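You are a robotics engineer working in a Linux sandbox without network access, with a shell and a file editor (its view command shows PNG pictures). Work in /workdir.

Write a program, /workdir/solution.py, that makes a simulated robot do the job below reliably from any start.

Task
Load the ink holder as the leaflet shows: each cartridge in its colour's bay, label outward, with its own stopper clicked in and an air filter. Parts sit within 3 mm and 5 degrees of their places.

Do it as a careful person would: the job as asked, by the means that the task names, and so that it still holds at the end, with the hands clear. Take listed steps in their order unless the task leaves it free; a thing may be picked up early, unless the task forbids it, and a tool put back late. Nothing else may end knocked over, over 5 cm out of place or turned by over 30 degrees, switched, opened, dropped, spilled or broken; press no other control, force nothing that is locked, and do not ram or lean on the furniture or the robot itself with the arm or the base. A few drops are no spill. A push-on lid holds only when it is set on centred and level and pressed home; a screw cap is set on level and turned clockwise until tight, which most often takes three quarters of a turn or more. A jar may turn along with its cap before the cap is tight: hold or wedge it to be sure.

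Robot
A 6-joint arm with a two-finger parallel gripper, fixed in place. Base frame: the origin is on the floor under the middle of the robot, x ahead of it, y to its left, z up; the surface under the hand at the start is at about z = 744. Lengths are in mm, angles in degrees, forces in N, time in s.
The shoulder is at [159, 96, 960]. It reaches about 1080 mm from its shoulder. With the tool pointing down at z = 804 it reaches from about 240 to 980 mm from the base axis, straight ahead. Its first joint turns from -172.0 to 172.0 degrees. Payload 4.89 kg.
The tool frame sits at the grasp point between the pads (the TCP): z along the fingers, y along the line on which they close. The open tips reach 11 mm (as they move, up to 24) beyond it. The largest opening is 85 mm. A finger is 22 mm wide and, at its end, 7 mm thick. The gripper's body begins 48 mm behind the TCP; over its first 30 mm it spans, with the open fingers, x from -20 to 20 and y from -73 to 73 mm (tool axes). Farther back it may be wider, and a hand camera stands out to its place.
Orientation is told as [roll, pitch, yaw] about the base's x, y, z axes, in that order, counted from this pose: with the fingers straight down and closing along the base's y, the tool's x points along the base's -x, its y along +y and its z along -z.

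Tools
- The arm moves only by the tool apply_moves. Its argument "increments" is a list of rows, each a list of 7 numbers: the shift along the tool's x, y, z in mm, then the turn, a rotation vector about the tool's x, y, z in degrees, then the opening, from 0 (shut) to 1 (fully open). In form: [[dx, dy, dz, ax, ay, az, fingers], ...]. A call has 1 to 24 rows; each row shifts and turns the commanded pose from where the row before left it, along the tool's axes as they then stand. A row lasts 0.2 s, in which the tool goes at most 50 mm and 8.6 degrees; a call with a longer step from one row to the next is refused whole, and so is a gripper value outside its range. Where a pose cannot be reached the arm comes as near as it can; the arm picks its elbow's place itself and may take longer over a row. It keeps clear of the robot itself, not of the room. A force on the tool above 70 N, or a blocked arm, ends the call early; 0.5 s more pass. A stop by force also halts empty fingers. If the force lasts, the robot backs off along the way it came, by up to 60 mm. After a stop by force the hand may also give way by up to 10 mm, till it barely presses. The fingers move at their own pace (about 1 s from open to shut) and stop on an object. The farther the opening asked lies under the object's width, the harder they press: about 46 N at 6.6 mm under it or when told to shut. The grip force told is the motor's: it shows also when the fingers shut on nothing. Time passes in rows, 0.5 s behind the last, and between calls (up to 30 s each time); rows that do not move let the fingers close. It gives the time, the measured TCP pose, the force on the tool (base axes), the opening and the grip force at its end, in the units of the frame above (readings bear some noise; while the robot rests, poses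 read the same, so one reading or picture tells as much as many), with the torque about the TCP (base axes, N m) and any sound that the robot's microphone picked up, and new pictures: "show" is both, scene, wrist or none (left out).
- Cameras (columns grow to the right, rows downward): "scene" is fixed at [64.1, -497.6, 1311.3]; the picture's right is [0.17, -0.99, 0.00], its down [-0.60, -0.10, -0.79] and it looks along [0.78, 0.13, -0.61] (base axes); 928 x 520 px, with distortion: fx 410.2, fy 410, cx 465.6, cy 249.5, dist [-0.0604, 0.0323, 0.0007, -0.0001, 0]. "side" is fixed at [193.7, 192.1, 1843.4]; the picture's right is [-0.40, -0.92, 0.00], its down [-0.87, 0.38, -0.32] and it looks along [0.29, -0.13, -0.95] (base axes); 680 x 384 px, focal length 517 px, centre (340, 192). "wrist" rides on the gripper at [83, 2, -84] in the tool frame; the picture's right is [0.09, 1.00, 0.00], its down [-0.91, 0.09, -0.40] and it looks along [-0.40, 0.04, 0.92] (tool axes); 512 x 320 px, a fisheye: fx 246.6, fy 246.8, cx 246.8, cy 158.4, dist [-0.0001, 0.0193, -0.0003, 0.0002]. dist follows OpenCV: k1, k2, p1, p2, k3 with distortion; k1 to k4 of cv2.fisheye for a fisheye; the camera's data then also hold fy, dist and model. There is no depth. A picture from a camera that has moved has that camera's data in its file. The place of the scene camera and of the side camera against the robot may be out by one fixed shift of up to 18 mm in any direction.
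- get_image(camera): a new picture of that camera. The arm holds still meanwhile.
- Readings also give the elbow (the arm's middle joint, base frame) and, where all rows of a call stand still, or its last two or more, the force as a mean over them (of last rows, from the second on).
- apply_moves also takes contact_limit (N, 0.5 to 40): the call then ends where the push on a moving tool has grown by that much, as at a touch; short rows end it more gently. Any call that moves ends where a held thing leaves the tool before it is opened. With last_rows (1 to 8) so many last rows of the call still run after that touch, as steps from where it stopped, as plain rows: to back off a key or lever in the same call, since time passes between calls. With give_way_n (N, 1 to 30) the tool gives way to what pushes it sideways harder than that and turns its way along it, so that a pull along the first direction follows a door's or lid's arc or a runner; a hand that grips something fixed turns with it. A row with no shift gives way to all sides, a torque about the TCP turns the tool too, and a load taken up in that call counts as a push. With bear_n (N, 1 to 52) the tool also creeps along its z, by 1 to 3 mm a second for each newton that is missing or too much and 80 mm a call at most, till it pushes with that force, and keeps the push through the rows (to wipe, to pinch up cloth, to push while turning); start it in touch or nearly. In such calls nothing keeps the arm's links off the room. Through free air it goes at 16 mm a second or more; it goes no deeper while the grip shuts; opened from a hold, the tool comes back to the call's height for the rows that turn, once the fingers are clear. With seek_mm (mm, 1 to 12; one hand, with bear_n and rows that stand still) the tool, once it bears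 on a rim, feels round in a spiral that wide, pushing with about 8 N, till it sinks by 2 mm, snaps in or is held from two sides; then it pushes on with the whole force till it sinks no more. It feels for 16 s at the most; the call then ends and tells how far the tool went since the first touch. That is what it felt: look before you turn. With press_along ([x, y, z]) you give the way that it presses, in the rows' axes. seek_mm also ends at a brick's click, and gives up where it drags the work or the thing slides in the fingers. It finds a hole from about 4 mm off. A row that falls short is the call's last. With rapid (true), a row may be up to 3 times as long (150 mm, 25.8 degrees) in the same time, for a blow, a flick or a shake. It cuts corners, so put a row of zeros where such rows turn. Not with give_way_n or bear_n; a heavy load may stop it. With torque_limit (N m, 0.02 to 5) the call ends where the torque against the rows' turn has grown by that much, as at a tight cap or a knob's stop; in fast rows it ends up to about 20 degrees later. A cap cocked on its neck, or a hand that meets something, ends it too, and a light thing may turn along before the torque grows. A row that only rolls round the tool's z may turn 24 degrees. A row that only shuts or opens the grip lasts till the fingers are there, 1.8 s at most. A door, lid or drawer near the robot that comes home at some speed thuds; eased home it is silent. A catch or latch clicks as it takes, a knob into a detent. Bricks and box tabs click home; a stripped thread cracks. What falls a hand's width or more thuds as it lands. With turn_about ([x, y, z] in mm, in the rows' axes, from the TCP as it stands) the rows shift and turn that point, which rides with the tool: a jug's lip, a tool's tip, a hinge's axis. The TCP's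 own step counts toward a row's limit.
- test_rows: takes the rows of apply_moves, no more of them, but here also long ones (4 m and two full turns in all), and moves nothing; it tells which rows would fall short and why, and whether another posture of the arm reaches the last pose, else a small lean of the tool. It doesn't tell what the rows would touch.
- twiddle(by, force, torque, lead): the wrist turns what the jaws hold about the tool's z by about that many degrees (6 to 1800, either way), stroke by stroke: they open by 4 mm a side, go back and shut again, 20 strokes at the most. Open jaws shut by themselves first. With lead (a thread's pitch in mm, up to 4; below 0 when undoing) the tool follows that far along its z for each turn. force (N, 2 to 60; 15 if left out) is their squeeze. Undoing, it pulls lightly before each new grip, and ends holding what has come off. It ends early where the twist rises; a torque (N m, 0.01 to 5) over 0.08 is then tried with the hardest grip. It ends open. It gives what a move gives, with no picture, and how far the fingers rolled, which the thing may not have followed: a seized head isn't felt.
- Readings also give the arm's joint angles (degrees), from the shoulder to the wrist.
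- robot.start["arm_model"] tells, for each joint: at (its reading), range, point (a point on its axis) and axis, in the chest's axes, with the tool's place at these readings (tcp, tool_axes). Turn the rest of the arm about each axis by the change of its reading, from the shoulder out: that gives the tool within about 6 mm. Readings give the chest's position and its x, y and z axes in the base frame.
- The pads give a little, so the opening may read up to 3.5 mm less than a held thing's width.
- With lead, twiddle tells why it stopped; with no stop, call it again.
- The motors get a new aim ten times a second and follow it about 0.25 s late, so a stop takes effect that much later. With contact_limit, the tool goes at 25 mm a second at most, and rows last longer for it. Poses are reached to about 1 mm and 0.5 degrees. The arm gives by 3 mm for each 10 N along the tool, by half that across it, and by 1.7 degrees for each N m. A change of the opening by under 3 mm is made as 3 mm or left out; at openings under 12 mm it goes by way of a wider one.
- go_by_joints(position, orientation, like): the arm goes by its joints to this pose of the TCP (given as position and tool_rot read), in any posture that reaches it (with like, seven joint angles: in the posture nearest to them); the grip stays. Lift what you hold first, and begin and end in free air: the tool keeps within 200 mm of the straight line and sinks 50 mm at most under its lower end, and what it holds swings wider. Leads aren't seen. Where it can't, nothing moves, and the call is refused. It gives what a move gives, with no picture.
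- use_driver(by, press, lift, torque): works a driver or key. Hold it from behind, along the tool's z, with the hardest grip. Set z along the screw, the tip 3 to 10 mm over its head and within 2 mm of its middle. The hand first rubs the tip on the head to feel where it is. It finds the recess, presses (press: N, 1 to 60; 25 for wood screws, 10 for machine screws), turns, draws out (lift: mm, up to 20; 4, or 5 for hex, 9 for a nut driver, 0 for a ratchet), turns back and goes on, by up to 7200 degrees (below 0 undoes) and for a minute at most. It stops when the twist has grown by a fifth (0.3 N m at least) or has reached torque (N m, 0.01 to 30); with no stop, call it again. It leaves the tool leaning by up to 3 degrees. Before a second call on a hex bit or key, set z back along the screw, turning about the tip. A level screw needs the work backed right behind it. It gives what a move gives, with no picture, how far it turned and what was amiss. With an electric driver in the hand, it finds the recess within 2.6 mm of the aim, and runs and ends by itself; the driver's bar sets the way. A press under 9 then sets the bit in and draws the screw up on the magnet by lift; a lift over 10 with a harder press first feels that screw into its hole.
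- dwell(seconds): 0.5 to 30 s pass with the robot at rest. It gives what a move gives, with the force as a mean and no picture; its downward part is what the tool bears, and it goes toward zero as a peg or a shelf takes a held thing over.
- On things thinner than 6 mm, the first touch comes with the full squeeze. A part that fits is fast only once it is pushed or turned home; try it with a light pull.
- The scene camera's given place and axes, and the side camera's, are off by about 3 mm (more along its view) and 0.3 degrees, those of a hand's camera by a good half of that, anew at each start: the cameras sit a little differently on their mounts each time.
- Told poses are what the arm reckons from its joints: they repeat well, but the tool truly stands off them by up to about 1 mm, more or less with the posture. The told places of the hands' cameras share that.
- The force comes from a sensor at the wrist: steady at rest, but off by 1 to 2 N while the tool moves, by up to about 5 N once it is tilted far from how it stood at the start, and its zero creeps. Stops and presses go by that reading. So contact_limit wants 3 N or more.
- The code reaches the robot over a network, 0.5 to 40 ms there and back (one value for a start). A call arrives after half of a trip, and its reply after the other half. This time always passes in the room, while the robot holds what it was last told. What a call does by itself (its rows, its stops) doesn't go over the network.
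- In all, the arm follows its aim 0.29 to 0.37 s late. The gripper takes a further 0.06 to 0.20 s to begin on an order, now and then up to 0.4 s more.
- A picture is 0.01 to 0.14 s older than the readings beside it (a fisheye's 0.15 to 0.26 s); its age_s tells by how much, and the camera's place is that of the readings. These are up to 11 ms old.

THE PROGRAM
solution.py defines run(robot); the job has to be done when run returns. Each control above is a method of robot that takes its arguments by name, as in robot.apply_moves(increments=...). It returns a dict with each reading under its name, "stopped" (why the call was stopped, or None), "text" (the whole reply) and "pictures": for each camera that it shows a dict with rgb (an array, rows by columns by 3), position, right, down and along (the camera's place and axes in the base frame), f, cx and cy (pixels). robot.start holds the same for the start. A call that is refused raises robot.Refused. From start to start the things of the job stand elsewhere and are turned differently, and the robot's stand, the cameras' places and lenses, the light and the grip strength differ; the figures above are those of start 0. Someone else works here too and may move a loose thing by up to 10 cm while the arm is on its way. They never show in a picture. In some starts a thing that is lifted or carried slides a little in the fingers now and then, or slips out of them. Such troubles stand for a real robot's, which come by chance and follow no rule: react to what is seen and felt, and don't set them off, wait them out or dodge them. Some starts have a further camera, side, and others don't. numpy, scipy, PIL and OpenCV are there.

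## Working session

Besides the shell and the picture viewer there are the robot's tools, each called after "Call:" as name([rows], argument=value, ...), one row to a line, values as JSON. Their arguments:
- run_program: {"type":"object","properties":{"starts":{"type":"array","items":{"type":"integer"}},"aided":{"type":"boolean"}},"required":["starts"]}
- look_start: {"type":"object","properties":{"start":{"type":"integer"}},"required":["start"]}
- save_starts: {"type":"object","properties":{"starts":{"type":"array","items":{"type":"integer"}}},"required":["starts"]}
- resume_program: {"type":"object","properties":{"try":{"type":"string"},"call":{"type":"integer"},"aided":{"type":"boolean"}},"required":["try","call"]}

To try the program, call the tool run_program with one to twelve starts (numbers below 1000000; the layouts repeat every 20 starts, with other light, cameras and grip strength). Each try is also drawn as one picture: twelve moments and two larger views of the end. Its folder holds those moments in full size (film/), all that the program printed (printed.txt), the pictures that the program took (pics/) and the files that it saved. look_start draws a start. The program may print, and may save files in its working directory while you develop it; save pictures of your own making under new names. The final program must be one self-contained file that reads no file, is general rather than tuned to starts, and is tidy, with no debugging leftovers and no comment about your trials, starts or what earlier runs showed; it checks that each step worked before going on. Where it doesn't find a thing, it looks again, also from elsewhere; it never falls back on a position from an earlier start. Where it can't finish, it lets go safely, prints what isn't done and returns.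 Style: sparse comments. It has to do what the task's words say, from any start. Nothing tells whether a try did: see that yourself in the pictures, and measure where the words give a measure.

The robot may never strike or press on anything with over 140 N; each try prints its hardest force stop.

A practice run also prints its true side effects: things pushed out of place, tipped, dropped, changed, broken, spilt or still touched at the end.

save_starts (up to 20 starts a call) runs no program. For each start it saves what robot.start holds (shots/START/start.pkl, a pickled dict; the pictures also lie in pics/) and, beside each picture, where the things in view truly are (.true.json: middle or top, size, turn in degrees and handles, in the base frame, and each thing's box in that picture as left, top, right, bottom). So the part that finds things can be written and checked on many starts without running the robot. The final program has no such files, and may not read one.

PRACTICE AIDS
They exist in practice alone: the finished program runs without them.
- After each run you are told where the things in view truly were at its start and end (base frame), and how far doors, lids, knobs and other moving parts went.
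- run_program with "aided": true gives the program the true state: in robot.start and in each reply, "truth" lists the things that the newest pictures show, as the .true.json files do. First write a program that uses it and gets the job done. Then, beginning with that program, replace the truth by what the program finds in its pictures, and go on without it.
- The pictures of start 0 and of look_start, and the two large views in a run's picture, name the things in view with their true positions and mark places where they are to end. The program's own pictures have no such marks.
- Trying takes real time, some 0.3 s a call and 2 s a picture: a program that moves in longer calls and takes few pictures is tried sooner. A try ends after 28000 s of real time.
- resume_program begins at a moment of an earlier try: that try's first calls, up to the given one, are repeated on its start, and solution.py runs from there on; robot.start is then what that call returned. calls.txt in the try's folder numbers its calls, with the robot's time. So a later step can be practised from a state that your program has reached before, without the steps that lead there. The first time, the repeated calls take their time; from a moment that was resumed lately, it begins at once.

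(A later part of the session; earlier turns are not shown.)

```bash
cd /workdir && cat src/j_hand.py src/k_eyes.py
```

```text
class Hand:
    """Travels, grips, feels and presses."""

    def __init__(self, arm, room):
        self.arm, self.room = arm, room
        self.held = self.grasp = None

    def check(self, moved):
        if self.held and self.arm.width < 2.5:
            self.held = None
            raise Setback("it slipped out of the fingers")
        if not moved:
            raise Setback(f"the arm stopped: {self.arm.reply['stopped']}")

    def go_over(self, target):
        arm = self.arm
        body = self.room.hand(round(arm.width))
        if self.held:
            body = np.r_[body, self.grasp.in_hand(self.held.points)]
        route = self.room.route(arm.aim, target, body, self.room.boxes(), low=bool(self.held))
        way = route if self.held else route[::2]
        self.check(arm.move(route[0], *way, route[-1], step=22 if self.held else 48))

    def look_from(self, tool):
        if self.arm.asked < FULL_OPENING:
            self.go_over(self.arm.aim)
            self.open_wide()
        self.go_over(tool)
        if length(self.arm.aim.p - tool.p) > 3:
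            self.check(self.arm.move(tool, step=25))
        return self.arm.look()

    def open_wide(self):
        arm = self.arm
        clear = self.room.route(arm.aim, arm.aim, self.room.hand(FULL_OPENING), self.room.boxes(), low=False)[0]
        if clear.p[2] > arm.aim.p[2] + 3:
            arm.move(clear)
        arm.jaws(FULL_OPENING)

    def lower(self, target, gently=8.0, limit=4.0):
        """Goes down to the target or to the first touch, the last stretch slowly. Gives the height left."""
        arm = self.arm
        if arm.aim.p[2] < target.p[2] + gently + 2 or arm.move(target.shifted(gently * UP), step=4.5, contact_limit=limit + 1):
            arm.move(target, step=1.5, contact_limit=limit)
        self.check(True)
        return arm.tool.p[2] - target.p[2]

    def take(self, thing, grasp):
        arm, closing = self.arm, grasp.tool.R[:, 1]
        before = grasp.tool.shifted(25 * unit(UP - closing * closing[2]))
        arm.jaws(grasp.opening)
        self.go_over(before)
        if abs(closing[2]) > 0.05:
            self.lower(before, 0)
        beyond = 2.5 * (grasp.overhang(thing, grasp.tool.R) < 0.5)
        left = self.lower(grasp.tool.shifted(-beyond * UP), 0 if thing.kind == "cartridge" else 10) - beyond
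        if left > 3.5:
            raise Setback("the fingers met something")
        in_hand = arm.tool.shifted(-UP * (left if beyond and left < 1.2 else 0)).inverse() @ thing.pose
        width = arm.jaws(0)
        log('take', thing.kind, thing.colour, 'sq', grasp.square, 'lean', round(grasp.lean_for()), 'hold %.1f' % grasp.hold, grasp.in_hand.p, '->', in_hand.p, 'left %.1f' % left, 'open', grasp.opening, 'w', width, arm.reply['grip_force']) #DBG
        if width < 2.5 or (grasp.square and not -2.0 < width - grasp.width < 1.5):
            arm.jaws(grasp.opening)
            raise Setback("the fingers did not close on it as planned")
        grasp.in_hand = Pose(in_hand.p * [1, 0, 1] + grasp.in_hand.p * [0, 1, 0], grasp.in_hand.R)
        self.held, self.grasp = thing, grasp
        self.room.things.remove(thing)

    def let_go(self, gap):
        thing, self.held = self.held, None
        thing.pose = self.arm.tool @ self.grasp.in_hand
        self.room.things.append(thing)
        self.arm.jaws(self.arm.width + gap)
        self.arm.move(self.arm.aim.shifted(30 * UP), step=10)

    def put_down(self, tool):
        self.go_over(tool)
        left = self.lower(tool.shifted(-0.5 * UP))
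        log('put down', tool.p, 'left %.1f' % left, self.arm.width) #DBG
        thing = self.held
        self.let_go(12)
        thing.pose = thing.pose.shifted(-UP * thing.pose(thing.points)[:, 2].min())

    def feel_in(self, bottom, depth):
        """Lowers the held thing into an opening of this depth, feeling round for it if it lands on the rim."""
        arm = self.arm
        for reach in (3, 6, None):
            left = self.lower(Pose([*arm.aim.p[:2], bottom.p[2] + max(0, depth - 6)], bottom.R), 10) + max(0, depth - 6)
            log('  feel', reach, 'left %.1f of %.1f' % (left, depth), arm.tool.p - bottom.p, arm.force, arm.width) #DBG
            if left < depth - 2.5:
                return
            if reach:
                arm.send([arm.aim] * 2, bear_n=8, seek_mm=reach, press_along=[float(v) for v in -arm.aim.R[2]])
                log('  seek', arm.tool.p - bottom.p, arm.force) #DBG
        raise Setback("it did not find the opening")

    def push(self, force, farthest, until=lambda: False):
        """Presses down step by step. False if nothing resists with that force within so many millimetres."""
        arm, start, felt = self.arm, self.arm.tool.p[2], 0.0
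        for _ in range(25):
            if until() or felt > force - 2:
                return True
            if start - arm.tool.p[2] > farthest:
                break
            arm.move(arm.aim.shifted(-np.clip(0.3 * (force - felt), 1, 6) * UP), step=2)
            felt = arm.rest()[2]
            log('   push %.1f' % (start - arm.tool.p[2]), arm.force, arm.heard, level=2) #DBG
        return until()

    def fish(self, y):
        """Shuts the fingers in a bay: that grips a stray part, or rakes it inwards if they land on it."""
        arm, boxes = self.arm, self.room.boxes()
        floors = [Pose([BAY_X, y, BAY_FLOOR + tip_reach(20) + 1.5], tool_axes(yaw)) for yaw in (90, -90)]
        floor = max(floors, key=lambda tool: clearance(tool.shifted(35 * UP)(self.room.hand(27)), boxes, 60))
        arm.jaws(20)
        self.go_over(floor)
        for _ in range(8):
            left = self.lower(floor.shifted(24 * UP), 10) + 24
            if not arm.reply["stopped"]:
                arm.jaws(27)
                floor = floor.shifted([np.sign(arm.force[0]) * 0.6 * (abs(arm.force[0]) > 2.5), 0, 0])
                left = self.lower(floor, 30)
            arm.move(arm.aim.shifted((-1.5 if left > 3 else 0) * UP))
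            pressed = arm.rest() #DBG
            arm.jaws(0)
            log('fish left %.1f' % left, pressed, arm.force, arm.width) #DBG
            arm.move(floor.shifted(38 * UP), step=8)
            if arm.width > 2.5 or left < 3:
                return arm.width > 2.5
            arm.jaws(20)
            arm.look() #DBG
        raise Setback("a stray part does not come out of its bay")


class Scout:
    """Finds the holder and the loose things with the hand's camera, and keeps the room's list of them."""

    def __init__(self, hand):
        self.hand, self.arm, self.room = hand, hand.arm, hand.room
        self.surveys, self.white, self.empty_places = 0, None, []

    def find_holder(self):
        arm = self.arm
        for x, y in ((560, 0), (500, -120), (620, 120), (460, 60), (660, -80)):
            arm.move(Pose([x, y, 1120], tool_axes(0)))
            score, holder = spot_holder(arm.look(), 744 + HOLDER[2])
            if score < 0.62:
                continue
            views = []
            for ahead, yaw, lean in ((-10, 0, 0), (-60, 0, 25), (20, 0, -20), (0, 90, 0), (0, -90, 0), (0, -150, 0)):
                tool = holder @ Pose([ahead, 0, 172], tool_axes(yaw, lean))
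                arm.move(*arm.between(arm.aim, tool, 39, by_joints=True))
                views.append(arm.look())
            holder, mount, share = fit_holder(views, holder, arm.mount)
            log('holder', score, share, holder.p) #DBG
            if share > 0.4:
                arm.mount = mount
                arm.work_in(holder)
                return
        raise Setback("the holder was not found")

    def survey(self):
        """Pictures of the whole bench, each time from other places."""
        ahead, aside = ((0, 0), (-25, 70), (15, -40), (-50, 35))[self.surveys % 4]
        self.surveys += 1
        views = []
        for x, lean, ys in ((-170, -10, range(-440, 441, 146)), (-15, -10, range(400, -501, -150)), (135, 0, range(-440, 441, 146))):
            for y in ys:
                tool = self.room.within_reach(Pose([x + ahead, min(y + aside, 470), 230], tool_axes(0, lean)))
                views += [self.hand.look_from(tool)] if tool else []
        return views

    def search(self):
        views, room = self.survey(), self.room
        room.things = [thing for thing in room.things if thing.done]
        if self.white is None:
            room.fixed = fixtures() + find_furnishings(views)
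        self.note_cartridges(views)
        self.note_parts(views)
        log('search', [(t.kind[0], t.colour, *np.round(t.pose.p).astype(int).tolist(), round(t.tilt)) for t in room.things if not t.done]) #DBG

    def count(self, kind):
        return sum(thing.kind == kind for thing in self.room.things)

    def note_cartridges(self, views):
        room, found = self.room, []
        for floor in (0, BAY_FLOOR, BOARD[2], HOLDER[2]):
            for pose in find_tops(views, *BENCH, floor + CARTRIDGE[2]) if self.count("cartridge") < 6 else []:
                middle = pose([[0, 0, -CARTRIDGE[2] / 2]])
                feet = pose(lattice([-22, 0, 22], [-9, 9], [-CARTRIDGE[2] / 2]))
                if clearance(middle, room.boxes()) > 10 and abs(floor_under(feet, room.fixed).max() - floor) < 6:
                    found.append(Thing("cartridge", pose))
                    room.things.append(found[-1])
        if self.white is None and found:
            tops = [(view, thing.pose(lattice([-4, 0, 4], [-8, 0, 8], [0]))) for thing in found for view in views]
            self.white = np.median([tone_at(view, top) for view, top in tops if view.shows(view.project(top)).all()], 0)
        for thing in found:
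            thing.tone = body_tone(views, thing.pose, room.boxes(thing))
            if thing.tone is None:
                thing.tone = body_tone(self.views_of(thing, thing.pose.p, 3), thing.pose, room.boxes(thing))
        self.name_colours("cartridge")

    def note_parts(self, views):
        room, boxes, fits = self.room, self.room.boxes(), []
        for place in spot_parts(views, boxes)[:20 + 15 * min(self.surveys, 4)]:
            showing = [view for view in views if view.shows(view.project(circle(place, 14, 6)[:, 0])).all()
                       and not hidden(view.pose.p, place + 4 * UP, boxes)]
            if showing:
                nearest = sorted(showing, key=lambda view: length(view.pose.p - place))[:5]
                score, *fit = fit_resting(nearest, place, floor_under(place, boxes), boxes)
                fits.append((score - 0.12 / len(nearest) ** 2, *fit, nearest))
        log('fits', ' '.join('%s%.0f' % (f[1][0], 100 * f[0]) for f in sorted(fits, key=lambda fit: -fit[0])[:20])) #DBG
        for score, kind, middle, axis, nearest in sorted(fits, key=lambda fit: -fit[0]):
            apart = all(length(middle - thing.pose.p) > 13 for thing in room.things)
            doubtful = self.count(kind) >= 6 or any(length(middle - place) < 10 for place in self.empty_places)
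            if apart and score > (0.53 if doubtful else max(0.34, 0.48 - 0.04 * self.surveys)):
                room.things.append(Thing(kind, along_axis(middle, axis), self.part_tone(nearest, middle)))
        self.name_colours("stopper")

    def part_tone(self, views, middle):
        tone = np.median([tone_at(view, middle + lattice(*[[-3, 0, 3]] * 3)) for view in views], 0)
        return None if self.white is None else tone - self.white

    def name_colours(self, kind):
        """Shares out the colours that are still wanted among the loose things of a kind."""
        things = [thing for thing in self.room.things if thing.kind == kind]
        wanted = [k for k, colour in enumerate(COLOURS) if not any(thing.done and thing.colour == colour for thing in things)]
        loose = [thing for thing in things if not thing.done and thing.tone is not None]
        for thing in loose:
            thing.colour = None
        gaps = colour_gaps(np.reshape([thing.tone for thing in loose], (-1, 3)))[:, wanted]
        for row, column in zip(*linear_sum_assignment(np.minimum(gaps, 1.2))):
            if gaps[row, column] < min(1.2, gaps[row].min() + 0.35):
                loose[row].colour = COLOURS[wanted[column]]

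    def views_of(self, thing, place, count, earlier=()):
        views = list(earlier)
        for _ in range(count):
            tool = self.room.vantage(place, thing, views)
            if tool is None:
                raise Setback("there is no room to look at it")
            views.append(self.hand.look_from(tool))
        return views

    def inspect(self, thing, count=2):
        """Measures a thing from near by. It is struck off the list if it is not there."""
        there = self.inspect_cartridge(thing, count) if thing.kind == "cartridge" else self.inspect_part(thing)
        if not there:
            self.room.things.remove(thing)
            self.empty_places.append(thing.pose.p)
        self.name_colours("stopper")
        dbg_error(self.arm, thing, there) #DBG
        return there

    def inspect_cartridge(self, thing, count):
        place, views = thing.pose.p, []
        for more in (count, 1):
            views = self.views_of(thing, place, more, views)
            for top in find_tops(views, place - 50, place + 50, place[2]):
                if length(top.p - place) < 12:
                    thing.pose = top
                    return True
        return False

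    def inspect_part(self, thing):
        place, boxes, views = thing.pose.p, self.room.boxes(thing), []
        for count, enough in ((2, 0.62), (1, 0.52), (1, 0.44)):
            views = self.views_of(thing, place, count, views)
            score, kind, middle, axis = fit_resting(views, place, floor_under(place, boxes), boxes)
            log('  fit', kind, '%.2f' % score, middle - place, level=2) #DBG
            if score > enough and all(length(middle - other.pose.p) > 11 for other in self.room.things if other is not thing):
                thing.__init__(kind, along_axis(middle, axis), self.part_tone(views, middle), thing.tries)
                return True
        return False

    def odd_bays(self):
        """The bays that do not look empty."""
        views, R = [], tool_axes(0, -10)
        for y in BAY_Y:
            tools = (Pose([BAY_X, y, z] - R @ self.arm.mount.p, R) for z in range(170, 400, 10))
            views.append(self.hand.look_from(next(
                tool for tool in tools if clearance(tool(self.room.hand(FULL_OPENING)), self.room.boxes()) > 12)))
        log('bays', bay_oddness(views)) #DBG
        return BAY_Y[bay_oddness(views) > 0.23]

    def check_grip(self):
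        """Measures the held thing anew in the fingers; it may have slid."""
        thing, grasp, view = self.hand.held, self.hand.grasp, self.arm.look()
        self.hand.check(True)
        expected = view.tool @ grasp.in_hand
        if thing.kind == "cartridge":
            closing, edges = np.abs(grasp.in_hand.R[1]), cartridge_edges(expected.local(view.pose.p))
            pose, share = max((fit_edges([view], expected.shifted(-slid * UP), *edges, (8, 4, 2, 2), np.r_[9 - 8.7 * closing, 0.1 + 9 * closing])
                               for slid in (0, 6, 12, 18)), key=lambda fit: fit[1])
        else:
            along = unit(np.cross(view.tool.R[:, 1], expected.p - view.pose.p))
            shifts = np.arange(-8, 8, 0.2)
            met, _ = Patch(view, expected.p).match(SHAPES[thing.kind], expected.p + np.outer(shifts, along),
                                                   np.tile(expected.R[:, 2], (len(shifts), 1)), False)
            share, shift = met.max(), shifts[(met - 0.01 * abs(shifts)).argmax()]
            pose = expected.shifted(view.tool.R[:, 2] * shift / (along @ view.tool.R[:, 2]) * (abs(shift) > 1))
        seen = view.tool.inverse() @ pose
        log('  grip %.2f' % share, seen.p - grasp.in_hand.p, to_rotvec(seen.R @ grasp.in_hand.R.T), self.arm.width, 'true', dbg_inhand(self.arm, thing, expected)) #DBG
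        if thing.kind == "cartridge" and share < 0.45 or abs(grasp.lean_for()) > 30 and length(seen.p - grasp.in_hand.p) > 3.5:
            raise Setback("it has slid in the fingers")
        grasp.in_hand = seen
```

```bash
cd /workdir && cat src/m_job.py src/w_dbg.py dev.py
```

```text
class Job:
    def __init__(self, robot):
        self.arm = Arm(robot)
        self.room = Room(self.arm)
        self.planner = Planner(self.room)
        self.hand = Hand(self.arm, self.room)
        self.scout = Scout(self.hand)
        self.fitted = {kind: {} for kind in ("cartridge", "filter", "stopper")}

    def lacking(self, kind):
        return [colour for colour in COLOURS if colour not in self.fitted[kind]]

    def work(self):
        self.scout.find_holder()
        self.attempt(self.scout.search)
        for y in self.scout.odd_bays():
            self.attempt(self.clear_bay, y)
        for kind in self.fitted:
            self.fit_all(kind)
            if self.lacking("cartridge"):
                return

    def attempt(self, step, *arguments):
        try:
            step(*arguments)
            return True
        except Setback as setback:
            print(f"Setback: {setback}.")
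            self.free_hand()
            return False

    def free_hand(self):
        """Sets down what is still held, on a free spot or else right below."""
        try:
            if self.hand.held:
                self.set_aside()
        except Setback:
            if self.hand.held:
                self.arm.move(self.arm.aim.at_height(tip_reach(self.arm.width)), step=3, contact_limit=4)
                self.hand.let_go(8)

    def set_aside(self):
        tool = self.planner.setting(self.hand.held, self.hand.grasp)
        if tool is None:
            raise Setback("there is no room to set it down")
        self.hand.put_down(tool)

    def clear_bay(self, y):
        while self.hand.fish(y):
            tool = self.arm.tool
            stray = Thing("filter", along_axis(tool([0, 0, tip_reach(self.arm.width) - 8]), tool.R[:, 0]))
            self.hand.held, self.hand.grasp = stray, Grasp(stray, tool.R, stray.pose.p, 0, 8, False)
            self.set_aside()
            self.scout.inspect(stray)

    def next_thing(self, kind):
        """The loose thing whose turn it is; cartridges go in the leaflet's order."""
        wanted = {"cartridge": self.lacking(kind)[:1], "filter": [None], "stopper": self.lacking(kind)}[kind]
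        loose = [thing for thing in self.room.things
                 if thing.kind == kind and not thing.done and thing.colour in wanted and thing.tries < 4]
        return min(loose, key=lambda thing: (thing.tries // 3, wanted.index(thing.colour), length(thing.pose.p - self.arm.tool.p)), default=None)

    def fit_all(self, kind):
        searches = 0
        while self.lacking(kind):
            thing, lacking = self.next_thing(kind), len(self.lacking(kind))
            if thing:
                self.attempt(self.advance, thing)
                searches *= len(self.lacking(kind)) == lacking
            elif searches < 3:
                searches += 1
                self.attempt(self.scout.search)
            else:
                return

    def advance(self, thing):
        """Puts a thing in its place, or else where it can be gripped better."""
        kind = thing.kind
        thing.tries += 1
        there = self.scout.inspect(thing)
        colour = self.lacking(kind)[0] if kind == "filter" else thing.colour
        if not there or thing.kind != kind or colour is None:
            return
        if kind == "cartridge":
            goal = np.array([BAY_X, BAY_Y[COLOURS.index(colour)], SEATED_Z])
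        else:
            goal = self.fitted["cartridge"][colour].pose([PORT_X[kind], 0, SHAPES[kind].half])
        floor = floor_under(thing.pose(thing.points.mean(0)), self.room.boxes(thing))
        grasp = self.planner.grasp_to_insert(thing, floor, goal)
        if grasp is None:
            return self.shift(thing, floor)
        self.hand.take(thing, grasp)
        (self.seat if kind == "cartridge" else self.plug)(thing, goal)
        thing.done, self.fitted[kind][colour] = True, thing
        log('DONE', kind, colour) #DBG

    def shift(self, thing, floor):
        grasp = self.planner.grasp_to_shift(thing, floor)
        if grasp is None:
            raise Setback(f"there is no room to grip a {thing.kind}")
        self.hand.take(thing, grasp)
        self.set_aside()

    def bring(self, thing, goal, depth):
        """Carries the held thing to just above its opening. Gives the tool's pose with the thing in place."""
        def insertion():
            tool = self.planner.insertion(thing, self.hand.grasp, goal)
            if tool is None:
                raise Setback("it lies badly in the fingers")
            return tool
        self.hand.go_over(insertion().shifted((depth + 6) * UP))
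        self.scout.check_grip()
        tool = insertion()
        self.hand.lower(tool.shifted((depth + 4) * UP), 0)
        return tool

    def seat(self, cartridge, goal):
        depth = HOLDER[2] - BAY_FLOOR
        tool = self.bring(cartridge, goal, depth)
        self.hand.feel_in(tool, depth)
        left = self.hand.lower(self.arm.aim.at_height(tool.p[2] - 3), limit=10) - 3
        log('  seat left %.1f' % left, self.arm.force) #DBG
        if left > 4:
            self.set_aside()
            self.clear_bay(goal[1])
            raise Setback("the cartridge did not reach its bay's floor")
        self.hand.let_go(6)
        cartridge.pose = Pose(goal)
        if not self.scout.inspect(cartridge, 1) or length(cartridge.pose.p - goal) > 2.5 or abs(heading(cartridge.pose.R[:, 0])) > 4:
            raise Setback("the cartridge does not sit right")

    def plug(self, part, goal):
        arm, hand, shape = self.arm, self.hand, SHAPES[part.kind]
        tool = self.bring(part, goal, shape.stem)
        entry = min(hand.grasp.overhang(part, tool.R), shape.stem)
        arm.heard.clear()
        hand.feel_in(tool.shifted((shape.stem - entry) * UP), entry)
        left = hand.lower(arm.aim.at_height(tool.p[2] + shape.stem - entry - 3), 15, limit=12 if part.kind == "filter" else 4) - 3
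        log('  plug left %.1f' % left, arm.force, swing_and_yaw(tool.R)[1]) #DBG
        hand.let_go(7)
        part.pose = Pose(goal)
        top = Pose(goal + (shape.top + tip_reach(0)) * UP, tool_axes(0))
        hand.go_over(top)
        arm.jaws(0)
        left = hand.lower(top.shifted(-2 * UP), 10) - 2
        if part.kind == "stopper":
            home = hand.push(60, 4, lambda: any("snap" in line for line in arm.heard)) and any("snap" in line for line in arm.heard)
        else:
            home = hand.push(40, max(left, 0) + 4)
        log('  press touch %.1f end %.1f' % (left, arm.tool.p[2] - top.p[2]), arm.force, arm.heard) #DBG
        arm.move(arm.aim.shifted(40 * UP), step=15)
        if not home:
            raise Setback(f"the {part.kind} did not go home")

    def withdraw(self):
        self.free_hand()
        self.arm.move(self.arm.aim.shifted(60 * UP))
        if self.scout.surveys:
            self.hand.go_over(self.room.within_reach(Pose([-150, -100, 320], tool_axes(0))))


def run(robot):
    job = Job(robot)
    for step in (job.work, job.withdraw):
        try:
            step()
        except (Setback, robot.Refused) as trouble:
            print(f"Gave up: {trouble}.")
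    dbg_end(job) #DBG
    undone = [f"{kind} for {', '.join(job.lacking(kind))}" for kind in job.fitted if job.lacking(kind)]
    print(f"Not done: {'; '.join(undone)}." if undone else "The holder is loaded.")


import pickle, time
np.set_printoptions(precision=1, suppress=True, linewidth=250)
DBG = dict(clock=0, views=[], calls=-1, t0=time.time())
def log(*a, level=1):
    print(('%4.0f' if level == 1 else '   .%.0f') % DBG['clock'], *[round(float(x), 2) if isinstance(x, float) else x for x in a], flush=True)
def dbg_note(arm, reply):
    if reply.get('clock') != DBG['clock'] or DBG['calls'] < 0: DBG['calls'] += 1
    DBG['clock'] = reply.get('clock', 0)
    if reply.get('stopped') and 'changed by as much' not in reply['stopped']: log('STOP', reply['stopped'].split(';')[0], arm.base(reply['position']), reply['tool_rot'])
    for l in reply['text'].splitlines():
        if (l.startswith('heard') and 'snap' not in l) or 'seek' in l or 'felt' in l: log('TEXT', l[:200])
def dbg_truth(arm):
    return [dict(t, centre=arm.base(t['centre'])) for t in arm.reply.get('truth') or []]
def dbg_view(arm):
    p = {k: v for k, v in arm.reply['pictures']['wrist'].items() if k != 'rgb'}
    DBG['views'].append(dict(call=DBG['calls'], clock=DBG['clock'], pic=p, tool=(arm.tool.p, arm.tool.R), mount=(arm.mount.p, arm.mount.R), w=arm.width, truth=dbg_truth(arm), base=(arm.base.p, arm.base.R)))
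    pickle.dump(DBG['views'], open('V.pkl', 'wb'))
def dbg_near(arm, thing, pose):
    c = pose([0, 0, {'cartridge': -47.5, 'stopper': -4, 'filter': -2.5}[thing.kind]])
    T = [t for t in dbg_truth(arm) if thing.kind in t['name'] and length(t['centre'] - c) < 110 and (thing.kind != 'stopper' or thing.colour not in ('orange', 'grey') or length(t['centre'] - c) < 10)]
    t = min(T, key=lambda t: length(t['centre'] - c), default=None)
    return t, c
def dbg_error(arm, thing, there):
    t, c = dbg_near(arm, thing, thing.pose)
    log('inspect', there, thing.kind, thing.colour, thing.pose.p, 'tilt %.0f head %.0f' % (thing.tilt, heading(thing.pose.R[:, 0 if thing.tilt < 10 else 2])), np.round(thing.tone * 10) if thing.kind == 'stopper' and thing.tone is not None else '', *([t['name'].split()[0], t['centre'] - c, t['tilt']] if t else []))
def dbg_inhand(arm, thing, pose):
    t, c = dbg_near(arm, thing, pose)
    return t and str(((t['centre'] - c) @ arm.tool.R)) + ' %s' % t['tilt']
def dbg_end(job):
    log('END calls', DBG['calls'], 'pics', len(DBG['views']), 'real %.0f cpu %.0f' % (time.time() - DBG['t0'], time.process_time()))
import glob,pickle,time,sys
for f in sorted(glob.glob('/workdir/src/[a-w]_*.py')): exec(compile(open(f).read(),f,'exec'))
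def loadD(path):
    out=[]
    for d in pickle.load(open(path,'rb')):
        v=View(d['pic'],Pose(*d['tool']),Pose(*d['mount']),d['w']); v.tag=d['tag']; v.truth=d['truth']; v.mount=Pose(*d['mount']); out.append(v)
    return out
def mont(ims,cols,out='v/a.png',sc=1,labels=None):
    ims=[np.ascontiguousarray(np.clip(i,0,255).astype(np.uint8)) for i in ims]
    ims=[i if i.ndim==3 else np.dstack([i]*3) for i in ims]
    if sc!=1: ims=[cv2.resize(i,None,fx=sc,fy=sc,interpolation=cv2.INTER_CUBIC if sc>1 else cv2.INTER_AREA) for i in ims]
    for k,i in enumerate(ims): cv2.putText(i,str(labels[k] if labels else k),(3,12),0,.45,(0,255,0),1)
    H=max(i.shape[0] for i in ims);W=max(i.shape[1] for i in ims)
    ims=[np.pad(i,((0,H-i.shape[0]),(0,W-i.shape[1]),(0,0))) for i in ims]
    while len(ims)%cols: ims.append(ims[0]*0)
    cv2.imwrite(out,np.vstack([np.hstack(ims[i:i+cols]) for i in range(0,len(ims),cols)])[:,:,::-1])
np.set_printoptions(precision=2,suppress=True,linewidth=200)
def loadS(s):
    c=pickle.load(open('/workdir/data/cal.pkl','rb'))[s]; H=Pose(*c[:2]); M=Pose(*c[2:]); V=[]
    for d in pickle.load(open(f'/workdir/data/D{s}.pkl','rb')):
        v=View(d['pic'],H.inverse()@Pose(*d['tool']),M,d['w']); v.tag=d['tag']; v.truth=d['truth']; V.append(v)
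    T=[dict(t,centre=H.local(t['centre']),yaw=t['yaw']-heading(H.R[:,0])) for t in V[0].truth]
    return V,T,H
def draw(v,pts,sc=2,col=(0,255,0),im=None):
    if im is None: im=cv2.resize(v.rgb,None,fx=sc,fy=sc,interpolation=cv2.INTER_CUBIC).clip(0,255).astype(np.uint8)
    for p in v.project(np.reshape(pts,(-1,3))):
        if np.abs(p).max()<2000: cv2.circle(im,tuple(int(round(c*16)) for c in (p+.5)*sc-.5),12,col,-1,cv2.LINE_AA,4)
    return im
def boxpts(lo,hi,sp=8):
    o=[]
    for k in range(3):
        ax=[[lo[i],hi[i]] for i in range(3)]; ax[k]=np.linspace(lo[k],hi[k],int((hi[k]-lo[k])/sp)+2); o.append(lattice(*ax))
    return np.concatenate(o)
def crop(v,p,r=24,sc=4,pts=None,gain=1):
    c=np.round(v.project(p)).astype(int)
    M=np.array([[sc,0,(r-c[0]+.5)*sc-.5],[0,sc,(r-c[1]+.5)*sc-.5]],float)
    im=(cv2.warpAffine(v.rgb,M,(2*r*sc,2*r*sc),flags=cv2.INTER_CUBIC)*gain).clip(0,255).astype(np.uint8)
    if pts is not None:
        for q in v.project(np.reshape(pts,(-1,3))):
            q=M@np.r_[q,1]; cv2.circle(im,(int(q[0]*16),int(q[1]*16)),10,(0,255,0),-1,cv2.LINE_AA,4)
    return im
def tri(obs):
    A=np.zeros((3,3));b=np.zeros(3)
    for v,px in obs:
        r=v.ray(px); P=np.eye(3)-np.outer(r,r); A+=P; b+=P@v.pose.p
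    return np.linalg.solve(A,b)
def showfit(P,kind,m,a,gain=1,r=56,sc=1.25):
    im=cv2.resize((P.rgb*gain).clip(0,255).astype(np.uint8),None,fx=sc,fy=sc,interpolation=cv2.INTER_CUBIC)
    c,p,n=P.contour(SHAPES[kind],m[None],a[None])
    for q in (P.pixels(c+p)[0]+.5)*sc-.5: cv2.circle(im,(int(q[0]*16),int(q[1]*16)),8,(0,255,0),-1,cv2.LINE_AA,4)
    k=int((P.HALF-r)*sc); return im[k:-k,k:-k]
def groups(s):
    V=loadD(f'/workdir/data/C{s}.pkl'); G={}
    for v in V:
        if v.tag[0]=='part': G.setdefault(v.tag[1],[]).append(v)
    return V,list(G.values())
CS=[100,111,115,101,102,103,105,106,108,110,112,113,117,120,135]
```

```bash
cd /workdir && cat src/c_edges.py src/d_holder.py src/e_cartridge.py src/f_small.py
```

```text
def outline(corners, spacing=3.0, closed=True, trim=1.5):
    """Points along a polygon's sides, each with a second one a little further on."""
    corners = np.asarray(corners, float)
    pairs = []
    for a, b in zip(corners, np.roll(corners, -1, 0) if closed else corners[1:]):
        along = np.linspace(trim, length(b - a) - trim, max(2, int(length(b - a) / spacing)))
        points = a + along[:, None] * unit(b - a)
        pairs.append(np.stack([points, points + 0.2 * unit(b - a)], 1))
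    return np.concatenate(pairs)


def rectangle(middle, size):
    return np.asarray(middle) + np.array([[-1, -1, 0], [1, -1, 0], [1, 1, 0], [-1, 1, 0]]) * np.r_[size[:2], 0] / 2


def circle(middle, radius, count=20):
    angles = np.linspace(0, 2 * np.pi, count, endpoint=False)[:, None] + [0, 0.03]
    return np.asarray(middle) + radius * np.stack([np.cos(angles), np.sin(angles), 0 * angles], -1)


def find_edges(view, pairs, reach, brighter=0, weakest=4.0):
    """Looks across projected model edges for the picture's edge.

    brighter is 1 where the side to the edge's left is the lighter one, -1 for the other, 0 for either.
    Gives the pixels found, the edges' normals and which of them count.
    """
    pixels = view.project(pairs)
    start, along = pixels[:, 0], unit(pixels[:, 1] - pixels[:, 0])
    normal = along[:, ::-1] * [1, -1]
    steps = np.arange(-reach - 1, reach + 1.01, 0.5)
    line = start[:, None] + steps[:, None] * normal[:, None]
    profile = sum(sample(view.rgb, line + side * along[:, None]) for side in (-1, 0, 1)) / 3
    slope = ndimage.gaussian_filter1d(profile, 1.2, axis=1, order=1, mode="nearest") * 2
    strength = length(slope) / np.sqrt(3) * (np.reshape(brighter, (-1, 1)) * slope.sum(-1) >= 0)
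    favoured = strength * np.exp(-0.5 * (steps / reach) ** 2)
    peaks = (strength[:, 1:-1] >= strength[:, :-2]) & (strength[:, 1:-1] >= strength[:, 2:])
    best = (favoured[:, 1:-1] * peaks).argmax(1) + 1
    rows = np.arange(len(best))
    before, top, after = (strength[rows, best + k] for k in (-1, 0, 1))
    offset = steps[best] + np.clip(0.25 * (before - after) / (before + after - 2 * top - 1e-6), -0.25, 0.25)
    good = peaks[rows, best - 1] & (top > weakest) & view.inside(start)
    return start + offset[:, None] * normal, normal, good


def edge_errors(view, points, found):
    pixels, normal, good = found
    return ((view.project(points) - pixels) * normal).sum(-1)[good]


def robust_fit(errors, start, scale, spread=None, rounds=3):
    """Gauss-Newton steps that discount errors beyond scale; spread ties the values to zero."""
    x = np.array(start, float)
    tie = np.zeros(len(x)) if spread is None else 1 / np.square(spread)
    for _ in range(rounds):
        e = errors(x)
        J = np.stack([(errors(x + d) - e) / 0.01 for d in 0.01 * np.eye(len(x))], 1)
        weighted = J.T / (1 + (e / scale) ** 2)
        x -= np.linalg.solve(weighted @ J + np.diag(tie + 0.01), weighted @ e + tie * x)
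    return x


def plan_view(view, image, frame, xs, ys):
    """The picture as it falls on the frame's x-y plane, and where it is known."""
    pixels = view.project(frame(lattice(xs, ys, [0]).reshape(len(xs), len(ys), 3)))
    return sample(image, pixels), view.shows(pixels)


def spot_holder(view, top):
    """The best match for the holder's top on a level plane: (score, pose of the holder)."""
    def relief(image):
        image = np.log(image + 0.03)
        return cv2.GaussianBlur(image, (0, 0), 1) - 0.7 * cv2.GaussianBlur(image, (0, 0), 7)

    x, y = np.arange(-60, 61, 3.0)[:, None], np.arange(-162, 163, 3.0)[None]
    aside = np.abs(y[..., None] - BAY_Y).min(-1)
    pattern = np.full((x.size, y.size), 0.8, np.float32)
    pattern[(abs(x) < HOLDER[0] / 2) & (abs(y) < HOLDER[1] / 2)] = 0.3
    pattern[(abs(x - BAY_X) < BAY[0] / 2) & (aside < BAY[1] / 2)] = 0.1
    pattern[(abs(x - TAB_X) < TAB[0] / 2) & (aside < TAB[1] / 2)] = 0.7
    xs, ys = np.arange(-360, 360, 3.0), np.arange(-510, 510, 3.0)
    matches = []
    for yaw in range(-45, 46, 2):
        frame = Pose(view.on_plane(view.centre, top), turn("z", yaw))
        image, _ = plan_view(view, view.rgb.max(-1) / 255, frame, xs, ys)
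        score = cv2.matchTemplate(relief(image), relief(pattern), cv2.TM_CCOEFF_NORMED)
        i, j = np.unravel_index(score.argmax(), score.shape)
        middle = frame([xs[i + x.size // 2], ys[j + y.size // 2], -HOLDER[2]])
        matches.append((score[i, j], Pose(middle, frame.R)))
    return max(matches, key=lambda match: match[0])


def pad_edges(opening):
    inner, outer, tip = opening / 2 + 0.25, opening / 2 + 6.6, tip_reach(opening)
    one = outline([[11, outer, tip - 7], [11, outer, tip], [11, inner, tip], [-11, inner, tip],
                   [-11, inner, tip - 25]], 2.0, closed=False)
    return np.concatenate([one, one * [1, -1, 1]])


def fit_holder(views, holder, mount):
    """Refines the holder's pose together with the camera's seat on the hand; also gives the share of edges met."""
    rims = np.concatenate([outline(rectangle([BAY_X, y, HOLDER[2]], BAY), 6) for y in BAY_Y])
    tabs = np.concatenate([outline(rectangle([TAB_X, y, HOLDER[2] + 0.45], TAB), 6, closed=False) for y in BAY_Y])
    edges, brighter = np.concatenate([rims, tabs]), np.r_[-np.ones(len(rims)), np.ones(len(tabs))]
    pads = pad_edges(views[0].opening)

    def adopt(x):
        seat = Pose(mount.p + x[4:7], from_rotvec(x[7:]) @ mount.R)
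        for view in views:
            view.pose = view.tool @ seat
        return holder @ Pose(x[:3], from_rotvec(x[3] * UP)), seat

    def errors(x):
        points = adopt(x)[0](edges[:, 0])
        return np.concatenate([edge_errors(view, points, found) for view, found in zip(views, on_holder)]
                              + [edge_errors(view, view.tool(pads[:, 0]), found) for view, found in zip(views, on_pads)])

    x = np.zeros(10)
    for reach in (14, 10, 6, 4, 2, 2):
        placed = adopt(x)[0](edges)
        on_holder = [find_edges(view, placed, reach, brighter, 2.5) for view in views]
        on_holder = [(pixels, normal, good & views[0].shows(pixels)) for pixels, normal, good in on_holder]
        on_pads = [find_edges(view, view.tool(pads), reach, 0, 8) for view in views] if reach < 5 else []
        x = robust_fit(errors, x, reach / 5, np.r_[[99] * 4, np.repeat([5, 0.15], 3) * (1 if reach < 8 else 0.001)])
    return *adopt(x), np.sum(np.abs(errors(x)) < 0.7) / (len(views) * (len(edges) + len(pads)))


def consensus(layers, known, share=0.5, fewest=2):
    """The value that this share of the views stay under, among those that know the place."""
    count = np.sum(known, 0)
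    ordered = np.sort(np.where(known, layers, np.inf), 0)
    rank = (share * np.maximum(count - 1, 0)).astype(int)
    return np.where(count >= fewest, np.take_along_axis(ordered, rank[None], 0)[0], 0)


def peaks(score, xs, ys, apart, lowest):
    window = int(2 * apart / (xs[1] - xs[0])) | 1
    i, j = np.nonzero((score == ndimage.maximum_filter(score, window)) & (score > lowest))
    order = np.argsort(-score[i, j])
    return np.stack([xs[i], ys[j]], 1)[order], score[i, j][order]


def steep(view, xs, ys, z, slope=1.0):
    return np.hypot(xs[:, None] - view.pose.p[0], ys - view.pose.p[1]) < slope * (view.pose.p[2] - z)


def top_edges():
    rings = [circle([PORT_X[kind], 0, 0], PORT_RADIUS[kind], 16) for kind in PORT_X]
    edges = np.concatenate(rings + [outline(rectangle([0, 0, 0], CARTRIDGE), 4, trim=3)])
    return edges, np.where(np.arange(len(edges)) < 32, -1, 0)


LEVEL = (9, 9, 0.01, 0.01, 0.01, 9)


def fit_edges(views, pose, edges, brighter, reaches, spread):
    """Moves a pose till its edges meet the pictures'; spread bounds shifts and turns. Also gives the share met."""
    def moved(x):
        return pose @ Pose(x[:3], from_rotvec(x[3:]))

    def errors(x):
        points = moved(x)(edges[:, 0])
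        return np.concatenate([edge_errors(view, points, one) for view, one in zip(views, found)])

    x = np.zeros(6)
    for reach in reaches:
        shown = [view.shows(view.project(moved(x)(edges[:, 0]))) for view in views]
        found = [find_edges(view, moved(x)(edges), reach, brighter, 3.0) for view in views]
        found = [(pixels, normal, good & mask) for (pixels, normal, good), mask in zip(found, shown)]
        x = robust_fit(errors, x, reach / 4, spread)
    return moved(x), np.sum(np.abs(errors(x)) < 0.8) / max(np.sum(shown), len(edges) / 2)


def fit_top(views, pose):
    """Fits a cartridge's level top; the wider of its two ports is at the label's end."""
    edges, brighter = top_edges()
    pose, _ = fit_edges(views, pose, edges, brighter, (4, 2), LEVEL)
    darkness = np.zeros(2)
    for view in views:
        rings = view.project(pose([[circle([x, 0, 0], r)[:, 0] for r in (2.3, 4.0, 7.0)] for x in PORT_X.values()]))
        if view.shows(rings).all():
            inner, rim, outer = sample(view.rgb, rings).mean((2, 3)).T
            darkness += (outer - rim) / max(np.mean(outer - inner), 10)
    if darkness[0] < darkness[1]:
        pose = pose @ Pose(R=turn("z", 180))
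    return fit_edges(views, pose, edges, brighter, (2, 2), LEVEL)


def find_tops(views, low, high, z=CARTRIDGE[2]):
    """The poses of upright cartridges between two corners, found by their pairs of ports."""
    xs, ys = np.arange(low[0], high[0], 1.5), np.arange(low[1], high[1], 1.5)
    ring = np.hypot(*np.mgrid[-6:7, -6:7])
    layers, known = [], []
    for view in views:
        image, shown = plan_view(view, view.rgb.min(-1), Pose(z * UP), xs, ys)
        around = cv2.erode(image, np.uint8((ring > 5) & (ring < 6.3)))
        layers.append((around - cv2.GaussianBlur(image, (0, 0), 1)) / (around + 20))
        known.append(shown & steep(view, xs, ys, z))
    ports, _ = peaks(consensus(layers, known, 0.4, min(2, len(views))), xs, ys, 8, 0.1)
    tops = []
    for a, b in itertools.combinations(ports[:60], 2):
        if abs(length(b - a) - 2 * PORT_X["filter"]) < 3:
            guess = Pose([*(a + b) / 2, z], turn("z", heading(b - a)))
            near = sorted(views, key=lambda view: length(view.pose.p - guess.p))
            near = [view for view in near if view.shows(view.project(guess.p))][:4]
            tops += [fit_top(near, guess)] if near else []
    kept = []
    for pose, share in sorted(tops, key=lambda top: -top[1]):
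        if share > 0.55 and all(length(pose.p - other.p) > 26 for other in kept):
            kept.append(pose)
    return kept


def tones(rgb):
    """Lightness and two hues on a log scale, so that exposure and shade change only the first."""
    r, g, b = np.moveaxis(np.log(rgb + 8.0), -1, 0)
    return np.stack([(r + g + b) / 6, r - g, g - b], -1)


def tone_at(view, points):
    return np.median(tones(sample(view.rgb, view.project(points))), 0)


def colour_gaps(tone):
    """How unlike each of the six colours a tone is, given against white."""
    tone = np.clip(tone, [-0.7, -0.6, -0.5], [0.2, 1.0, 1.1])
    return length((tone[..., None, :] - np.array(list(TONES.values()))) * [2.0, 1.5, 1.0])


def body_tone(views, pose, boxes):
    """A cartridge's colour against its white cap, from the sides that are seen most squarely."""
    seen = []
    for view, (x, y) in itertools.product(views, [(1, 0), (0, 1), (0, -1)]):
        out = np.array([x, y, 0]) * (CARTRIDGE / 2 + 0.1)
        row = out + np.outer(np.linspace(-0.3, 0.3, 5), np.array([y, x, 0]) * CARTRIDGE)
        cap, body = pose(row - 7 * UP), pose(np.concatenate([row - z * UP for z in (24, 34, 44)]))
        both = np.r_[cap, body]
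        if view.shows(view.project(both)).all() and not hidden(view.pose.p, both, boxes).any():
            seen.append((unit(pose.local(view.pose.p) - out) @ unit(out), tone_at(view, body) - tone_at(view, cap)))
    best = sorted(seen, key=lambda side: -side[0])[:3]
    return np.median([tone for _, tone in best], 0) if best else None


def cartridge_edges(eye):
    """A cartridge's edges and the seam under its cap, as far as they face an eye given in its frame."""
    low, high = -CARTRIDGE / [2, 2, 1], CARTRIDGE * [0.5, 0.5, 0]
    edges, brighter = top_edges() if eye[2] > 0 else (np.zeros((0, 2, 3)), np.zeros(0))
    for z in (0, -CAP, low[2]):
        corners = rectangle([0, 0, z], CARTRIDGE)
        lines = list(zip(corners, np.roll(corners, 1, 0))) * int(z < 0 or eye[2] <= 0)
        for a, b in lines + [(corner, corner + low[2] * UP) for corner in corners if z == 0]:
            middle = (a + b) / 2
            if np.any((middle == low) & (eye < low)) or np.any((middle == high) & (eye > high)):
                edges = np.r_[edges, outline([a, b], 4, closed=False, trim=3)]
    return edges, np.pad(brighter, (0, len(edges) - len(brighter)))


def blob_map(views, xs, ys, z, boxes):
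    """How much a round patch at this height stands out from its surroundings in most views."""
    step = xs[1] - xs[0]
    layers, known = [], []
    for view in views:
        i, j = (np.flatnonzero(abs(axis - view.pose.p[k]) < view.pose.p[2]) for k, axis in enumerate((xs, ys)))
        if min(len(i), len(j)) < 10:
            continue
        image, shown = plan_view(view, tones(view.rgb), Pose(z * UP), xs[i], ys[j])
        image = cv2.GaussianBlur(image, (0, 0), 1.5 / step)
        middle = cv2.GaussianBlur(image, (0, 0), 2.5 / step)
        inner, outer = (np.sort([length(np.roll(image, shift, (0, 1)) - middle)
                                 for shift in np.round(circle(0, r / step, 8)[:, 0, :2]).astype(int)], 0) for r in (4.5, 14))
        layers.append(np.zeros((len(xs), len(ys)), np.float32))
        known.append(np.zeros((len(xs), len(ys)), bool))
        layers[-1][np.ix_(i, j)] = outer[:4].mean(0) - inner.mean(0)
        behind = hidden(view.pose.p, lattice(xs[i][::2], ys[j][::2], [z]), boxes).reshape(len(i[::2]), -1)
        behind = behind.repeat(2, 0).repeat(2, 1)[:len(i), :len(j)]
        known[-1][np.ix_(i, j)] = shown & ~behind & steep(view, xs[i], ys[j], z, 0.85)
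    return consensus(layers, known, 0.6, min(2, len(layers)))


class Shape:
    """A round part. Its origin is the middle of its head, and its stem points along -z."""

    def __init__(self, radius, height, stem, others=()):
        self.radius, self.half = radius, height / 2
        self.pieces = [np.array(piece, float) for piece in ([(-self.half, radius), (self.half, radius)], stem, *others)]
        self.rings = np.concatenate(self.pieces)
        self.tip = -self.rings[:, 0].min()
        self.stem, self.top = self.tip - self.half, self.rings[:, 0].max()
        self.outlines = np.array([self.outline(angle) for angle in np.radians(np.arange(0, 181, 2))])

    def outline(self, angle, count=48):
        """Points and normals, as complex numbers, of the contour seen at this angle to the axis."""
        image = np.zeros((500, 500), np.uint8)
        for piece in self.pieces:
            x, y, z = np.concatenate([circle(z * UP, r, 48)[:, 0] for z, r in piece]).T
            along, depth = z * np.sin(angle) - x * np.cos(angle), z * np.cos(angle) + x * np.sin(angle)
            pixels = np.stack([along, y], 1) / (1 + depth[:, None] / 165) * 10 + 250
            cv2.fillConvexPoly(image, cv2.convexHull(np.round(pixels).astype(np.int32)), 1)
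        contour = (cv2.findContours(image, cv2.RETR_EXTERNAL, cv2.CHAIN_APPROX_NONE)[0][0][:, 0] - 250) @ [0.1, 0.1j]
        run = np.cumsum(abs(contour - np.roll(contour, 1)))
        chosen = np.searchsorted(run, np.arange(count) * run[-1] / count)
        normal = 1j * (np.roll(contour, -6) - np.roll(contour, 6))
        return contour[chosen], (normal / abs(normal))[chosen]

    def depth(self, axis):
        """How far the part reaches below its origin with its z along this axis."""
        rise = np.asarray(axis)[..., 2:]
        return (self.rings[:, 1] * np.sqrt(np.abs(1 - rise ** 2)) - self.rings[:, 0] * rise).max(-1)


SHAPES = {
    "stopper": Shape(7.5, 12.0, [(-6, 4.0), (-11, 3.9), (-13, 2.7), (-14, 0.8)]),
    "filter": Shape(9.5, 10.0, [(-5, 3.25), (-18, 3.25)], [[(5, 2.75), (13, 2.75)]]),
}


class Patch:
    """The piece of a picture round a point, in millimetres across the line of sight."""
    SCALE, HALF = 2.0, 90

    def __init__(self, view, point, boxes=()):
        self.range = length(point - view.pose.p)
        along = unit(point - view.pose.p)
        right = unit(np.cross(view.pose.R[:, 1], along))
        self.frame = Pose(view.pose.p, np.stack([right, np.cross(along, right), along], 1))
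        steps = np.arange(-self.HALF, self.HALF + 1) / self.SCALE
        grid = np.stack([*np.meshgrid(steps, steps), np.full((len(steps),) * 2, self.range)], -1)
        self.rgb = sample(view.rgb, view.project(self.frame(grid)))
        self.tones = cv2.GaussianBlur(tones(self.rgb), (0, 0), 1.0)
        in_sight = ndimage.binary_erosion(~hidden(view.pose.p, self.frame(grid * (1 - 9 / self.range)), boxes), iterations=2)
        self.sharp = np.float32(np.dstack([edge_field(self.tones) * in_sight[..., None], in_sight]))
        self.soft = cv2.GaussianBlur(self.sharp, (0, 0), 2.0)

    def pixels(self, places):
        return np.stack([places.real, places.imag], -1) * self.SCALE + self.HALF

    def contour(self, shape, middles, axes):
        q, a = self.frame.local(middles), axes @ self.frame.R
        slant = (a * unit(q)).sum(-1)
        nearest = np.round(np.degrees(np.arccos(np.clip(slant, -1, 1))) / 2).astype(int)
        points, normals = shape.outlines[nearest].swapaxes(0, 1)
        spin = np.exp(1j * np.angle((a - slant[:, None] * unit(q)) @ [1, 1j, 0]))[:, None]
        zoom = self.range / q[:, 2:]
        return (q @ [1, 1j, 0])[:, None] * zoom, spin * points * zoom, spin * normals

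    def match(self, shape, middles, axes, rough):
        """How well each pose's contour runs along edges, and how much of it is in sight."""
        middle, points, normals = self.contour(shape, middles, axes)
        field = sample(self.soft if rough else self.sharp, self.pixels(middle + points))
        doubled = normals ** 2
        return (field[..., 0] * doubled.real + field[..., 1] * doubled.imag).mean(1), field[..., 2].mean(1)


def edge_field(image):
    """The picture's edges as vectors at twice their normals' angles, about one long where they are distinct."""
    down, across = np.gradient(image, axis=(0, 1))
    squared = (across + 1j * down) ** 2 @ [2.0, 1.0, 1.0]
    strength = np.sqrt(abs(squared)) + 1e-9
    field = squared / strength / (ndimage.maximum_filter(strength, 5) + 0.012)
    return np.float32(np.dstack([field.real, field.imag]))


def climb(score, places, turns, scale=1.0):
    """Improves guesses, as places and unit vectors, by ever finer random steps. Gives the best (score, place, turn)."""
    random = np.random.default_rng(0)
    for keep, shift, swing in ((400, 3, 0.05), (80, 1.5, 0.12), (30, 0.8, 0.1), (10, 0.5, 0.06), (4, 0.25, 0.03), (2, 0.1, 0.015)):
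        places, turns = places[:keep], turns[:keep]
        for _ in range(3):
            noise = random.normal(size=(len(places) * 24, 3 + turns.shape[1]))
            noise[::24] = 0
            tried = places.repeat(24, 0) + scale * shift * noise[:, :3], unit(turns.repeat(24, 0) + swing / scale * noise[:, 3:])
            scores = score(*tried, shift > 1)
            best = scores.reshape(-1, 24).argmax(1) + 24 * np.arange(len(places))
            best = best[np.argsort(-scores[best])]
            places, turns = tried[0][best], tried[1][best]
    return scores[best[0]], places[0], turns[0]


def fit_part(patches, shape, middles, axes, penalty):
    def score(middles, axes, rough):
        met, seen = np.mean([patch.match(shape, middles, axes, rough) for patch in patches], 0)
        return met / np.maximum(0.75 * seen + 0.25, 0.6) - penalty(middles, axes)
    return climb(score, middles, axes)


def fit_resting(views, place, floor, boxes):
    """The stopper or filter that best explains a place on a level floor: (score, kind, middle, axis)."""
    patches = [Patch(view, place, boxes) for view in views]
    walls = [box for box in boxes if box.distance(place) < 25 and box.top > floor + 8]
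    angles = [*lattice([62, 90, 122], np.arange(0, 360, 20)), *[(0, 0), (180, 0)] * 3]
    guesses = Rotation.from_euler("yz", angles, degrees=True).apply(UP)

    def misplaced(middles, axes):
        gap = middles[:, 2] - shape.depth(axes) - floor
        sunk = sum(np.maximum(5 - wall.distance(middles), 0) + np.maximum(-wall.distance(middles - shape.tip * axes), 0)
                   for wall in walls)
        return 0.003 * abs(gap) + 0.03 * (np.maximum(abs(gap - 1) - 2, 0) + sunk)

    fits = []
    for kind, shape in SHAPES.items():
        middles = np.c_[np.tile(place[:2], (len(guesses), 1)), floor + shape.depth(guesses)]
        score, middle, axis = fit_part(patches, shape, middles, guesses, misplaced)
        axis = unit(axis * ([0, 0, 1] if abs(axis[2]) > 0.98 else [1, 1, 0] if abs(axis[2]) < 0.14 else 1))
        if middle[2] < floor + shape.depth(axis) + 1:
            middle[2] = floor + shape.depth(axis)
        fits.append((score, kind, middle, axis))
    return max(fits, key=lambda fit: fit[0])


def spot_parts(views, boxes):
    """Places on the bench and on what stands on it where a small part may lie, the likeliest first."""
    spots = []
    for z, low, high in ((8, *BENCH), (19, *BENCH), (30, (-262, -560), (200, -100)),
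                         (54, (-60, -160), (60, 160)), (115, (-40, -150), (50, 150))):
        xs, ys = np.arange(low[0], high[0], 2.0), np.arange(low[1], high[1], 2.0)
        places, scores = peaks(blob_map(views, xs, ys, z, [box for box in boxes if box.top > z + 8]), xs, ys, 8, 0.06)
        places = np.c_[places, np.full(len(places), z)]
        free = np.min([box.distance(places) for box in boxes], 0) > 2
        resting = z - floor_under(places, boxes) < 22
        spots += zip(scores[free & resting], places[free & resting])
    kept = []
    for _, place in sorted(spots, key=lambda spot: -spot[0]):
        if all(length((place - other) * [1, 1, 0.5]) > 14 for other in kept):
            kept.append(place)
    return kept


def bay_oddness(views):
    """How much each bay's floor, seen from straight above, differs from the others'."""
    floors = []
    for view, y in zip(views, BAY_Y):
        image, _ = plan_view(view, view.rgb.mean(-1), Pose([BAY_X, y, 20]), np.arange(-26, 26.5), np.arange(-12, 12.5))
        image = np.log(cv2.GaussianBlur(image, (0, 0), 1.5) + 2)
        floors.append(image - cv2.GaussianBlur(image, (0, 0), 4))
    return np.percentile(np.abs(floors - np.median(floors, 0)), 97, axis=(1, 2))
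```

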